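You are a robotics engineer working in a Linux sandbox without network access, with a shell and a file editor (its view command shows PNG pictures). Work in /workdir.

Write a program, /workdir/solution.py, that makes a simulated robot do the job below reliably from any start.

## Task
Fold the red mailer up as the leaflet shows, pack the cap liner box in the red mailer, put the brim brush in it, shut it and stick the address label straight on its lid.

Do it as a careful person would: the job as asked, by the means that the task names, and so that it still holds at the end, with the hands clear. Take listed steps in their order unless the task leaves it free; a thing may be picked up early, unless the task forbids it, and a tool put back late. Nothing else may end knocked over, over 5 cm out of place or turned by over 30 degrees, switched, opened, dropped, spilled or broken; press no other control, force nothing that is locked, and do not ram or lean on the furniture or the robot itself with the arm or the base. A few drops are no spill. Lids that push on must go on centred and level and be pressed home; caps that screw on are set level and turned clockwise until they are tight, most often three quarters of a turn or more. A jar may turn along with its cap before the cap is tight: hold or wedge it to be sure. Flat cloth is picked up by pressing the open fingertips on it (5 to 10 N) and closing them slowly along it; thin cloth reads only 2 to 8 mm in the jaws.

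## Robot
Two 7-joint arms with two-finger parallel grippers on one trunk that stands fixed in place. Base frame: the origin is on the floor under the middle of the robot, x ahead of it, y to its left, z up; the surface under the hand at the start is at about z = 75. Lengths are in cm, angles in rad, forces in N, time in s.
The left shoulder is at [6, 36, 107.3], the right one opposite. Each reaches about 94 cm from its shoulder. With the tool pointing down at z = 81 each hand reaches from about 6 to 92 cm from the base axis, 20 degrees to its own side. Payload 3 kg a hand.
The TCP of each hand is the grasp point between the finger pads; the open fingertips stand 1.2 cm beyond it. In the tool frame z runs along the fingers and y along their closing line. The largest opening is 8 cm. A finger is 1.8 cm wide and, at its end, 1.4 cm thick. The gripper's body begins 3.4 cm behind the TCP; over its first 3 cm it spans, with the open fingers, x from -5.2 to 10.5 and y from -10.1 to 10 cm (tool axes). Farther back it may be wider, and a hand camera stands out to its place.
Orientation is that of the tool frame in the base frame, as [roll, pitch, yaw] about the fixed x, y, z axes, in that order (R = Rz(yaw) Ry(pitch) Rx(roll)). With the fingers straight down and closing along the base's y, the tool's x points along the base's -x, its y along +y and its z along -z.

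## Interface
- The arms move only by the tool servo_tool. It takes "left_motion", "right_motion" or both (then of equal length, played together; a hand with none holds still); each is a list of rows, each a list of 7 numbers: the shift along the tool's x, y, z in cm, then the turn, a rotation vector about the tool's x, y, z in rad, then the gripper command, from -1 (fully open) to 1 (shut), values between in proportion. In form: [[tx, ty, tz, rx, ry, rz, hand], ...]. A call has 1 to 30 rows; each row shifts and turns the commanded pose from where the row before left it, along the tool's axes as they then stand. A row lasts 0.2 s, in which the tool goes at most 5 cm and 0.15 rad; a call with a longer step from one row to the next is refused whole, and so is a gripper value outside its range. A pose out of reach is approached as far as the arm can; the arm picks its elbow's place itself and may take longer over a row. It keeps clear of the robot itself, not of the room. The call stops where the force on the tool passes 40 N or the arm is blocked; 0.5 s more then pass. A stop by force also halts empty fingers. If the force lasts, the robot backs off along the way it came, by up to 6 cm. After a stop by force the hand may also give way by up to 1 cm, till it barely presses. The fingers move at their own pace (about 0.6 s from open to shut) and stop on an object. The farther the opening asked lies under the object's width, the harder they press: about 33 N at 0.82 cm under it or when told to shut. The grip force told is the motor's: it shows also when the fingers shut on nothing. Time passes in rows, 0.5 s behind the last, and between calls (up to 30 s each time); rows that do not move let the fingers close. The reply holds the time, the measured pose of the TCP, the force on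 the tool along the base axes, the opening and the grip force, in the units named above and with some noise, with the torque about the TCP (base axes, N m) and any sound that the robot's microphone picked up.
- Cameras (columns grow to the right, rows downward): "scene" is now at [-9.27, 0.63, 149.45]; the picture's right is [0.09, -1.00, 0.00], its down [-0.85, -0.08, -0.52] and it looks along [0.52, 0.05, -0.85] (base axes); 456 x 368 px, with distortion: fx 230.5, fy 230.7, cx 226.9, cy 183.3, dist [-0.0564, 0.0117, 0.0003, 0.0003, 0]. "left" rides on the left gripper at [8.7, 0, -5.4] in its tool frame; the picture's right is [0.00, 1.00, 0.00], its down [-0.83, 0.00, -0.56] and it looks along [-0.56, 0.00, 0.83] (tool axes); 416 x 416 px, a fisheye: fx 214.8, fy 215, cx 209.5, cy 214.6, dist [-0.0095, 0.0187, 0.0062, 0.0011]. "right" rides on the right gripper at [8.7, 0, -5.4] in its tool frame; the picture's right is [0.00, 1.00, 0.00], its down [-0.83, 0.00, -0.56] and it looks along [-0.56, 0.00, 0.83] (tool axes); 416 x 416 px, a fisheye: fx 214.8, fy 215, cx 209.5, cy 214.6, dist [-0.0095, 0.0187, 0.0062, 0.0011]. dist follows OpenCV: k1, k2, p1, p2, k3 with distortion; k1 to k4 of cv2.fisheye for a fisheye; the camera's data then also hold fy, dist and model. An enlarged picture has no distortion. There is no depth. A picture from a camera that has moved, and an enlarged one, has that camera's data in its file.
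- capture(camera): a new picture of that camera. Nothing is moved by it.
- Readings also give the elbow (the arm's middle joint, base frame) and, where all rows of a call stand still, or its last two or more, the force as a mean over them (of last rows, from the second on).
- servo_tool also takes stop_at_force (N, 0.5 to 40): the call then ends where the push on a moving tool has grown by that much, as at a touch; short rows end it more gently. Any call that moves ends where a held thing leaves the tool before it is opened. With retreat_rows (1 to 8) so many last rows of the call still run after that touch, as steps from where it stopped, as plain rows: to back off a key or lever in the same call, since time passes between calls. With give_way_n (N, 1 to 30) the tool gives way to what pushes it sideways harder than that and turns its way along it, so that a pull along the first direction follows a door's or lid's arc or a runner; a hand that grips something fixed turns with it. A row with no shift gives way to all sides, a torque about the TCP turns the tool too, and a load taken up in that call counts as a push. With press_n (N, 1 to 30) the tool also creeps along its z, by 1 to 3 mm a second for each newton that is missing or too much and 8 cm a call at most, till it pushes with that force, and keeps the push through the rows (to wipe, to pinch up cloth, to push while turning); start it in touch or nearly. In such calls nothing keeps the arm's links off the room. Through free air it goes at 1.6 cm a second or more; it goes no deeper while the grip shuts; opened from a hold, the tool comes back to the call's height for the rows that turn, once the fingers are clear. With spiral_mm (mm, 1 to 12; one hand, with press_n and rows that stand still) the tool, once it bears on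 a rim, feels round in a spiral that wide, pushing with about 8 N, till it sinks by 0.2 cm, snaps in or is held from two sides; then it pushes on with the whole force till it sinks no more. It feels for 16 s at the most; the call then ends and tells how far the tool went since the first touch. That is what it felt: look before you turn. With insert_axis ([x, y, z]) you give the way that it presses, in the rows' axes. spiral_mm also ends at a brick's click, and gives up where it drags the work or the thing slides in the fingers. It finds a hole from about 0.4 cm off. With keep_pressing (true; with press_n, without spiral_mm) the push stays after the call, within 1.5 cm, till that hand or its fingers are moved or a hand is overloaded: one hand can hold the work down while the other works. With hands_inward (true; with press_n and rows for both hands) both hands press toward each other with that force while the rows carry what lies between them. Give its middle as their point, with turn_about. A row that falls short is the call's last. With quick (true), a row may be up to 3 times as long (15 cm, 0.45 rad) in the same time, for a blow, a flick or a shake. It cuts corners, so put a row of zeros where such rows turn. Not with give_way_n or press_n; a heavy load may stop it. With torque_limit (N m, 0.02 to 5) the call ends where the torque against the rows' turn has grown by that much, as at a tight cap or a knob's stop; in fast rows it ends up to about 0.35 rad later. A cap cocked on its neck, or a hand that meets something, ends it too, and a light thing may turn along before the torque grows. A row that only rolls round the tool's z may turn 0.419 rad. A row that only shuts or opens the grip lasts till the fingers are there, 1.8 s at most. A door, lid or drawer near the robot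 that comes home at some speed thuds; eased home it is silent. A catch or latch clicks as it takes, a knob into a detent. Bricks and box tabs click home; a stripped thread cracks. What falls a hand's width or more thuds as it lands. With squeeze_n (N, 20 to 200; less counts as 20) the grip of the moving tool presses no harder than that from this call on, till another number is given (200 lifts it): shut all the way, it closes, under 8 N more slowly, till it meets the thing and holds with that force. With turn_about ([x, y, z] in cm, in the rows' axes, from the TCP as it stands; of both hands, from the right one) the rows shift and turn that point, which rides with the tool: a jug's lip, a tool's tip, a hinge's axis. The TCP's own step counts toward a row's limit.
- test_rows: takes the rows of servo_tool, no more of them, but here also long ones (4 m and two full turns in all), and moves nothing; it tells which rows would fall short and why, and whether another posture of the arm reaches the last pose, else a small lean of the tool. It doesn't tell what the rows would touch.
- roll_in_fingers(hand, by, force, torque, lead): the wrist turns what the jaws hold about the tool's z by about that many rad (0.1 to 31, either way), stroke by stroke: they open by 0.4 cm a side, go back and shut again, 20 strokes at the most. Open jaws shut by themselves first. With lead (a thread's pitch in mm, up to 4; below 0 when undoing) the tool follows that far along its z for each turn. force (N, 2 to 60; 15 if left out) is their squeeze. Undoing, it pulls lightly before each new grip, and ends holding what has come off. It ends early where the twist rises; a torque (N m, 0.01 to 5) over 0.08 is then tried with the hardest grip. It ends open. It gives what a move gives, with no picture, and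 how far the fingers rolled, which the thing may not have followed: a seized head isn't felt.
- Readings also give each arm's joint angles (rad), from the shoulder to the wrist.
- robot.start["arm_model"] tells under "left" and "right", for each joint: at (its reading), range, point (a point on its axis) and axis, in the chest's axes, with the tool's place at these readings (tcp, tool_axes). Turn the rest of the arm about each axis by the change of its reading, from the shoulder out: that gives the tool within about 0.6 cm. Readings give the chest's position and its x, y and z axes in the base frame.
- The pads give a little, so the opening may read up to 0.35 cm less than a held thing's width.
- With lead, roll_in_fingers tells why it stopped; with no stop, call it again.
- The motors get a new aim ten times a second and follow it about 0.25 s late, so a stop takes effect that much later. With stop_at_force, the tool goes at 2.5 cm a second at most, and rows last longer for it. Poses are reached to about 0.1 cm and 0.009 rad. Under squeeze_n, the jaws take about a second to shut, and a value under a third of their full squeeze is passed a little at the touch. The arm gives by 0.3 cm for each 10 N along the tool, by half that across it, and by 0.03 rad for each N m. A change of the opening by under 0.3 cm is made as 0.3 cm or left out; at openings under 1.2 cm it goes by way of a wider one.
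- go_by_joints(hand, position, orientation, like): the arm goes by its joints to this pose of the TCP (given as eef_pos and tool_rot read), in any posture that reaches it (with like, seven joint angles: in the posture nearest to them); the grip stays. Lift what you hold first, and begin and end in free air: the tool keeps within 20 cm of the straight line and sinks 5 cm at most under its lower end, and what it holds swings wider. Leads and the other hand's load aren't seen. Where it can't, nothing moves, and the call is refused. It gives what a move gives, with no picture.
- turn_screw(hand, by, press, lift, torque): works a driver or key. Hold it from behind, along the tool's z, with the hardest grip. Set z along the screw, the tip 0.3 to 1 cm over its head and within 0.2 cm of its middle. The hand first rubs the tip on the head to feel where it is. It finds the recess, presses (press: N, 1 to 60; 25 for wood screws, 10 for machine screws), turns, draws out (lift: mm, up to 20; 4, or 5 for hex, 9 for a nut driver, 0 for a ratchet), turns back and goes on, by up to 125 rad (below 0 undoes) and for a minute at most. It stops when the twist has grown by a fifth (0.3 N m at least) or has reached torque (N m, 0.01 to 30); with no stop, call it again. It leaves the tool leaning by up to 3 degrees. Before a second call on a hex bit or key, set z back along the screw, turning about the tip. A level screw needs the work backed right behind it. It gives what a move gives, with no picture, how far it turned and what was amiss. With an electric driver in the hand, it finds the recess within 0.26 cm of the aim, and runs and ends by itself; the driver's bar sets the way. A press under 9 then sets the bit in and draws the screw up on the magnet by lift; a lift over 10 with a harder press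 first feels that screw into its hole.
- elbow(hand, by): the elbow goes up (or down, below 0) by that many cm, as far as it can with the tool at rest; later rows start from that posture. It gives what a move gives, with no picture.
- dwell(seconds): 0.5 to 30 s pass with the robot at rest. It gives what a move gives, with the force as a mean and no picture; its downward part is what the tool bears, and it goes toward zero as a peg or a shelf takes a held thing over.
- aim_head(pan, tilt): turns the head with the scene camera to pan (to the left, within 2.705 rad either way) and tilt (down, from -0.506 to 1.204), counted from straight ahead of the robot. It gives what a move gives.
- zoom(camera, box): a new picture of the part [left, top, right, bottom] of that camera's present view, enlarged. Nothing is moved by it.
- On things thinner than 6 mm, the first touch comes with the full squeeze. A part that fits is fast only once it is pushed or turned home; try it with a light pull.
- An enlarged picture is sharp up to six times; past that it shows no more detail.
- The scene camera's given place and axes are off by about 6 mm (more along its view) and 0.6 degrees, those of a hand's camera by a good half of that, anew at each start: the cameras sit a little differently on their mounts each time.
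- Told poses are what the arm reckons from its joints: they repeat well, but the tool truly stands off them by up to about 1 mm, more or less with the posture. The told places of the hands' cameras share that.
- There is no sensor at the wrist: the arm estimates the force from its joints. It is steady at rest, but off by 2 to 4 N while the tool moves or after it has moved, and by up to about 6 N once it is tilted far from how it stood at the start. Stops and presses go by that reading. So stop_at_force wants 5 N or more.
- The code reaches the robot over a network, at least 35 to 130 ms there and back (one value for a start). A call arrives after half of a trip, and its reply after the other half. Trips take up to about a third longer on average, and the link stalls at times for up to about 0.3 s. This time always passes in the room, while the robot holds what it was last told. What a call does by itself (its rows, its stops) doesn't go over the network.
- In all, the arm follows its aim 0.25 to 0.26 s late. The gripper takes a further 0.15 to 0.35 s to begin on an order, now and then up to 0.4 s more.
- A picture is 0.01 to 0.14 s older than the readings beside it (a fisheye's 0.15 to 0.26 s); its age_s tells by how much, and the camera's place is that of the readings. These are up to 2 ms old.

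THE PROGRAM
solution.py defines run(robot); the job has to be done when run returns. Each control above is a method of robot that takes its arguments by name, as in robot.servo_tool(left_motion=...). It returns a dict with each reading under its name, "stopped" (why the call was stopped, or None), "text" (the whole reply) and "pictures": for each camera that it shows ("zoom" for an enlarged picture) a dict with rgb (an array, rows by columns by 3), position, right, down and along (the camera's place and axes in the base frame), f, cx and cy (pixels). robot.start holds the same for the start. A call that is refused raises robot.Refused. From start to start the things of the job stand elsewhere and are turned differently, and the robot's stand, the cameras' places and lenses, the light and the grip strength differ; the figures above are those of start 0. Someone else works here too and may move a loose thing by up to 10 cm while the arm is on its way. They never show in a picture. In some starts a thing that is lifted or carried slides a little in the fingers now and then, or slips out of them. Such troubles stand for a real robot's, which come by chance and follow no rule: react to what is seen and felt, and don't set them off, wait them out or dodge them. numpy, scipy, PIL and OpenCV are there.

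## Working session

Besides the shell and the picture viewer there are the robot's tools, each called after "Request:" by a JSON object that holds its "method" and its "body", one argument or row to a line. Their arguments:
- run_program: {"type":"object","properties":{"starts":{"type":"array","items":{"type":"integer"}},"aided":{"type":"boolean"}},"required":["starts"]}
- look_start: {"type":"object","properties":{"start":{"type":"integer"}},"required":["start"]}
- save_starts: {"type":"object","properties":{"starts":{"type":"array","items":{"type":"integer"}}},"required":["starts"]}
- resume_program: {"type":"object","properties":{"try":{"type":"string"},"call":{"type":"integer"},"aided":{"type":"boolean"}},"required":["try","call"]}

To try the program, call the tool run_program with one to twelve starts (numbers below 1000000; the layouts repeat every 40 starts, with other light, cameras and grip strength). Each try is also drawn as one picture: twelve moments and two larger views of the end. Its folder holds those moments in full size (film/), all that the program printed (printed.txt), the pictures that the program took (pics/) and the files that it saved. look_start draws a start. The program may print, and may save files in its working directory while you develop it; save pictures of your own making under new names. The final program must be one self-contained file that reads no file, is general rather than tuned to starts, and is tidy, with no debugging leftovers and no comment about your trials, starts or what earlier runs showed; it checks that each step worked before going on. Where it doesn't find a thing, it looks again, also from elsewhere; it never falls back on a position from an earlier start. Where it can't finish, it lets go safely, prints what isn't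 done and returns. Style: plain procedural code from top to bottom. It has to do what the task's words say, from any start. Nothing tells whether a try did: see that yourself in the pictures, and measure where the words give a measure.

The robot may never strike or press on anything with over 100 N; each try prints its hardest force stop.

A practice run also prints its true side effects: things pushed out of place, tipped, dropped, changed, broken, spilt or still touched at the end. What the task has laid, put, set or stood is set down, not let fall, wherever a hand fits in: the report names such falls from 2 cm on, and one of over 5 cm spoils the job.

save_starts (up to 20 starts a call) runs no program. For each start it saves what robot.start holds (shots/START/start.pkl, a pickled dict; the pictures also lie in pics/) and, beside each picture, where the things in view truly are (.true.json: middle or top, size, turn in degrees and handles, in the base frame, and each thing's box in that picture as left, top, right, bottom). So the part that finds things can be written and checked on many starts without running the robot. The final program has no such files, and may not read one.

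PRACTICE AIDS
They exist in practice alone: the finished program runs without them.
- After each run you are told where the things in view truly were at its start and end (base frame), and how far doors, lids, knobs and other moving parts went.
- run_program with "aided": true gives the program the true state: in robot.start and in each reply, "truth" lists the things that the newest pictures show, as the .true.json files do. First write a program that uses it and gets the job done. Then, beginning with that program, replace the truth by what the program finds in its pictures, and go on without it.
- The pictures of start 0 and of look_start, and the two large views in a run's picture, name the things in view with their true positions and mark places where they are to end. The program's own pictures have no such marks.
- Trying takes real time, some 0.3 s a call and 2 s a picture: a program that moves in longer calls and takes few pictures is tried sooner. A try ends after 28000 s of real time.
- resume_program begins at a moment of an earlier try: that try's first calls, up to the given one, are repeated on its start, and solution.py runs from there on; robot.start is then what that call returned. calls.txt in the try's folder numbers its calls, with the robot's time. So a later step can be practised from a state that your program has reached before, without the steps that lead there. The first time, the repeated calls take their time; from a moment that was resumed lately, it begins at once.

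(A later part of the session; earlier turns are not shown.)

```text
start 283: the program ran to its end; ended at 746 s after 470 calls; force stops 0; side effects: none; picture: runs/123_start283/film.png
truly, at the start (base frame, cm): red mailer middle [49.7, 20.3, 75.1], turned -111.0 degrees; cap liner box middle [52.3, -9.6, 76.6], turned -84.0 degrees; red mailer inside top [50.1, 20.2, 75.3], turned -111.0 degrees; brim brush middle [44.9, -10.5, 76.7], turned -84.0 degrees; address label middle [63.3, -8.4, 83.3], turned -84.0 degrees; label feeder middle [67.3, -8.0, 79.5], turned -84.0 degrees; parcel board middle [57.8, -9.0, 75.4], turned -84.0 degrees; cap brush middle [65.9, -32.8, 76.6], turned -62.0 degrees; red mailer left wall top middle [55.2, 34.1, 75.1], turned to -0.0 degrees (shut 90.0, open 0.0); red mailer left inner wall middle [56.4, 37.1, 75.1], turned to -0.0 degrees (shut 90.0, open 0.0); red mailer left outer wall middle [53.9, 30.9, 75.1], turned to -0.0 degrees (shut 90.0, open 0.0); red mailer left back ear middle [60.7, 26.9, 75.1], turned to 0.0 degrees (shut 90.0, open 0.0); red mailer left front ear middle [46.2, 32.6, 75.1], turned to -0.0 degrees (shut 90.0, open 0.0); red mailer left lid wing middle [67.8, 23.3, 75.1], turned to 0.0 degrees (shut 90.0, open 0.0); red mailer back wall middle [57.2, 17.4, 75.1], turned to -0.0 degrees (shut 90.0, open 0.0); box lid middle [71.3, 60.8, 85.0], turned -88.0 degrees
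truly, at the end (base frame, cm): address label middle [50.7, 22.2, 81.2], turned -89.0 degrees; red mailer left wall top middle [50.7, 33.0, 81.3], turned to 90.1 degrees (shut 90.0, open 0.0); red mailer right wall top middle [50.9, 16.9, 81.2], turned to 94.0 degrees (shut 90.0, open 0.0); red mailer left outer wall middle [50.7, 33.3, 78.2], turned to 89.5 degrees (shut 90.0, open 0.0); red mailer right front ear middle [48.1, 16.9, 78.1], turned to 89.4 degrees (shut 90.0, open 0.0); red mailer left inner wall middle [50.7, 32.6, 78.3], turned to 89.2 degrees (shut 90.0, open 0.0); red mailer right outer wall middle [50.9, 16.6, 78.2], turned to 89.6 degrees (shut 90.0, open 0.0); red mailer right lid wing middle [51.0, 17.8, 78.8], turned to 91.3 degrees (shut 90.0, open 0.0); red mailer right inner wall middle [50.9, 17.3, 78.2], turned to 85.3 degrees (shut 90.0, open 0.0); red mailer lid middle [50.8, 25.0, 81.0], turned to 91.5 degrees (shut 90.0, open 0.0); red mailer front wall middle [45.8, 24.9, 78.2], turned to 89.2 degrees (shut 90.0, open 0.0); red mailer tuck flap middle [46.1, 24.9, 78.1], turned to 88.1 degrees (shut 90.0, open 0.0); red mailer back wall middle [55.6, 25.0, 78.2], turned to 91.2 degrees (shut 90.0, open 0.0); parcel board middle [57.8, -9.0, 75.4], turned -84.0 degrees; label feeder middle [67.4, -8.0, 79.5], turned -84.0 degrees; box lid middle [71.6, 60.9, 85.0], turned -88.0 degrees
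truly, parts that move: red mailer left wall top turns from 90 (shut) to 0 (open) degrees: -0 at the start, -0 to 98.4 on the way, 90.1 at the end; red mailer left inner wall turns from 90 (shut) to 0 (open) degrees: -0 at the start, -0 to 109 on the way, 89.2 at the end; red mailer left outer wall turns from 90 (shut) to 0 (open) degrees: -0 at the start, -0 to 90.4 on the way, 89.5 at the end; red mailer left back ear turns from 90 (shut) to 0 (open) degrees: 0 at the start, -58.3 to 146.1 on the way, 89.4 at the end; red mailer left front ear turns from 90 (shut) to 0 (open) degrees: -0 at the start, -19.9 to 154.6 on the way, 89.4 at the end; red mailer left lid wing turns from 90 (shut) to 0 (open) degrees: 0 at the start, -0.1 to 158.5 on the way, 92 at the end; red mailer back wall turns from 90 (shut) to 0 (open) degrees: -0 at the start, -0 to 157.4 on the way, 91.2 at the end; red mailer right inner wall turns from 90 (shut) to 0 (open) degrees: -0 at the start, -0 to 110.1 on the way, 85.3 at the end
The mailer is folded, packed, shut and labelled.
```

```bash
cd /workdir && cmp solution.py dev/final5.py && echo same && python dev/sheet.py 123 && ls -la dev/sheet.png && wc -l solution.py
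```

```text
same
-rw-r--r-- 1 agent agent 1825735 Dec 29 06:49 dev/sheet.png
1913 solution.py
```

View /workdir/dev/sheet.png

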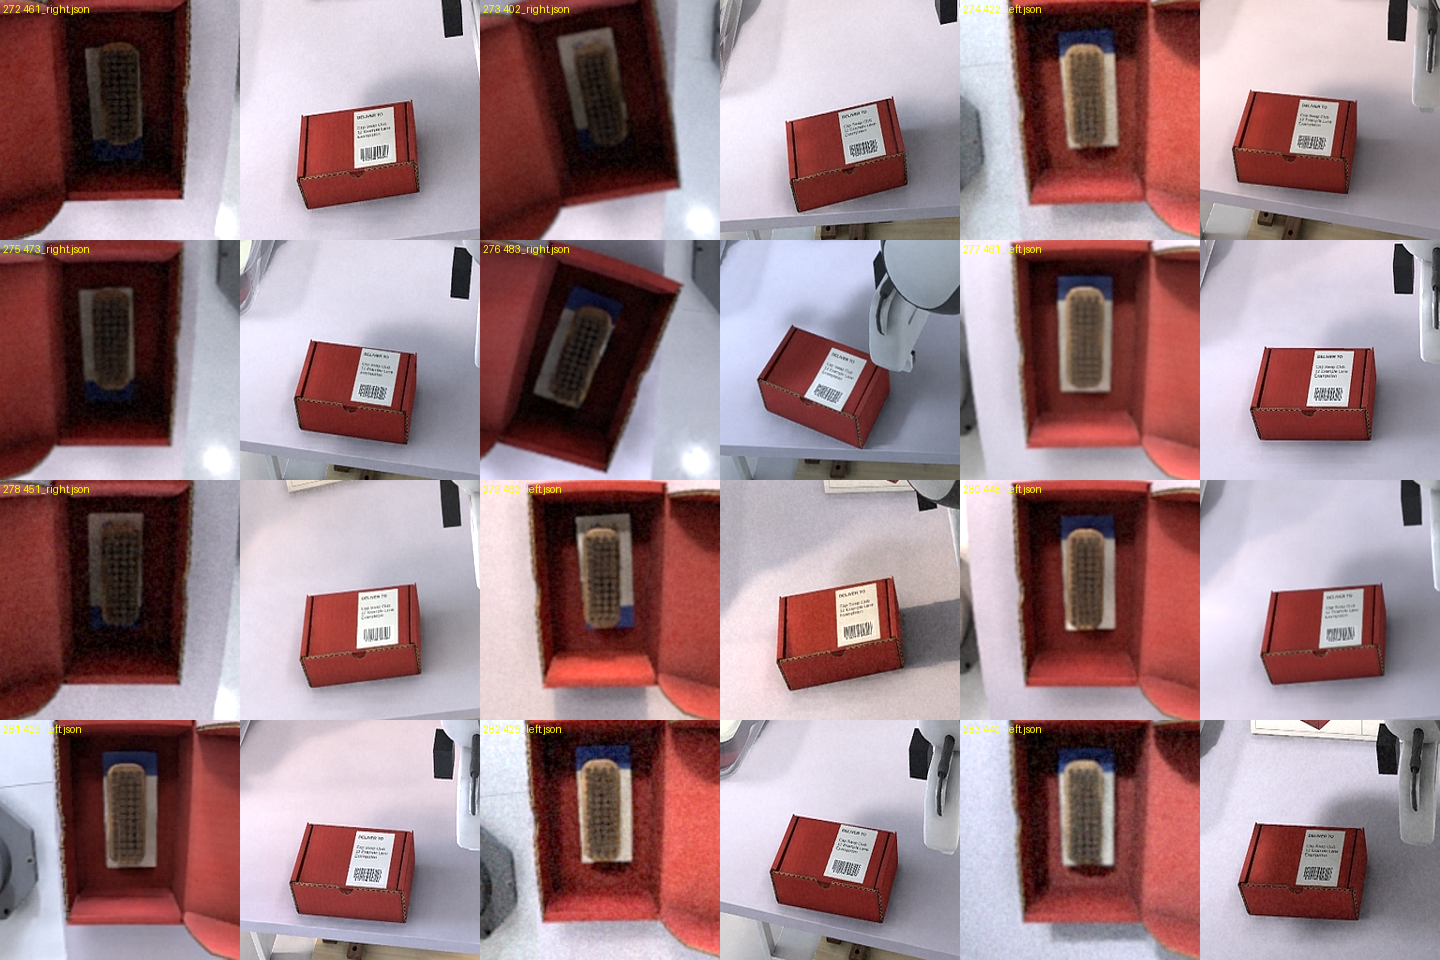

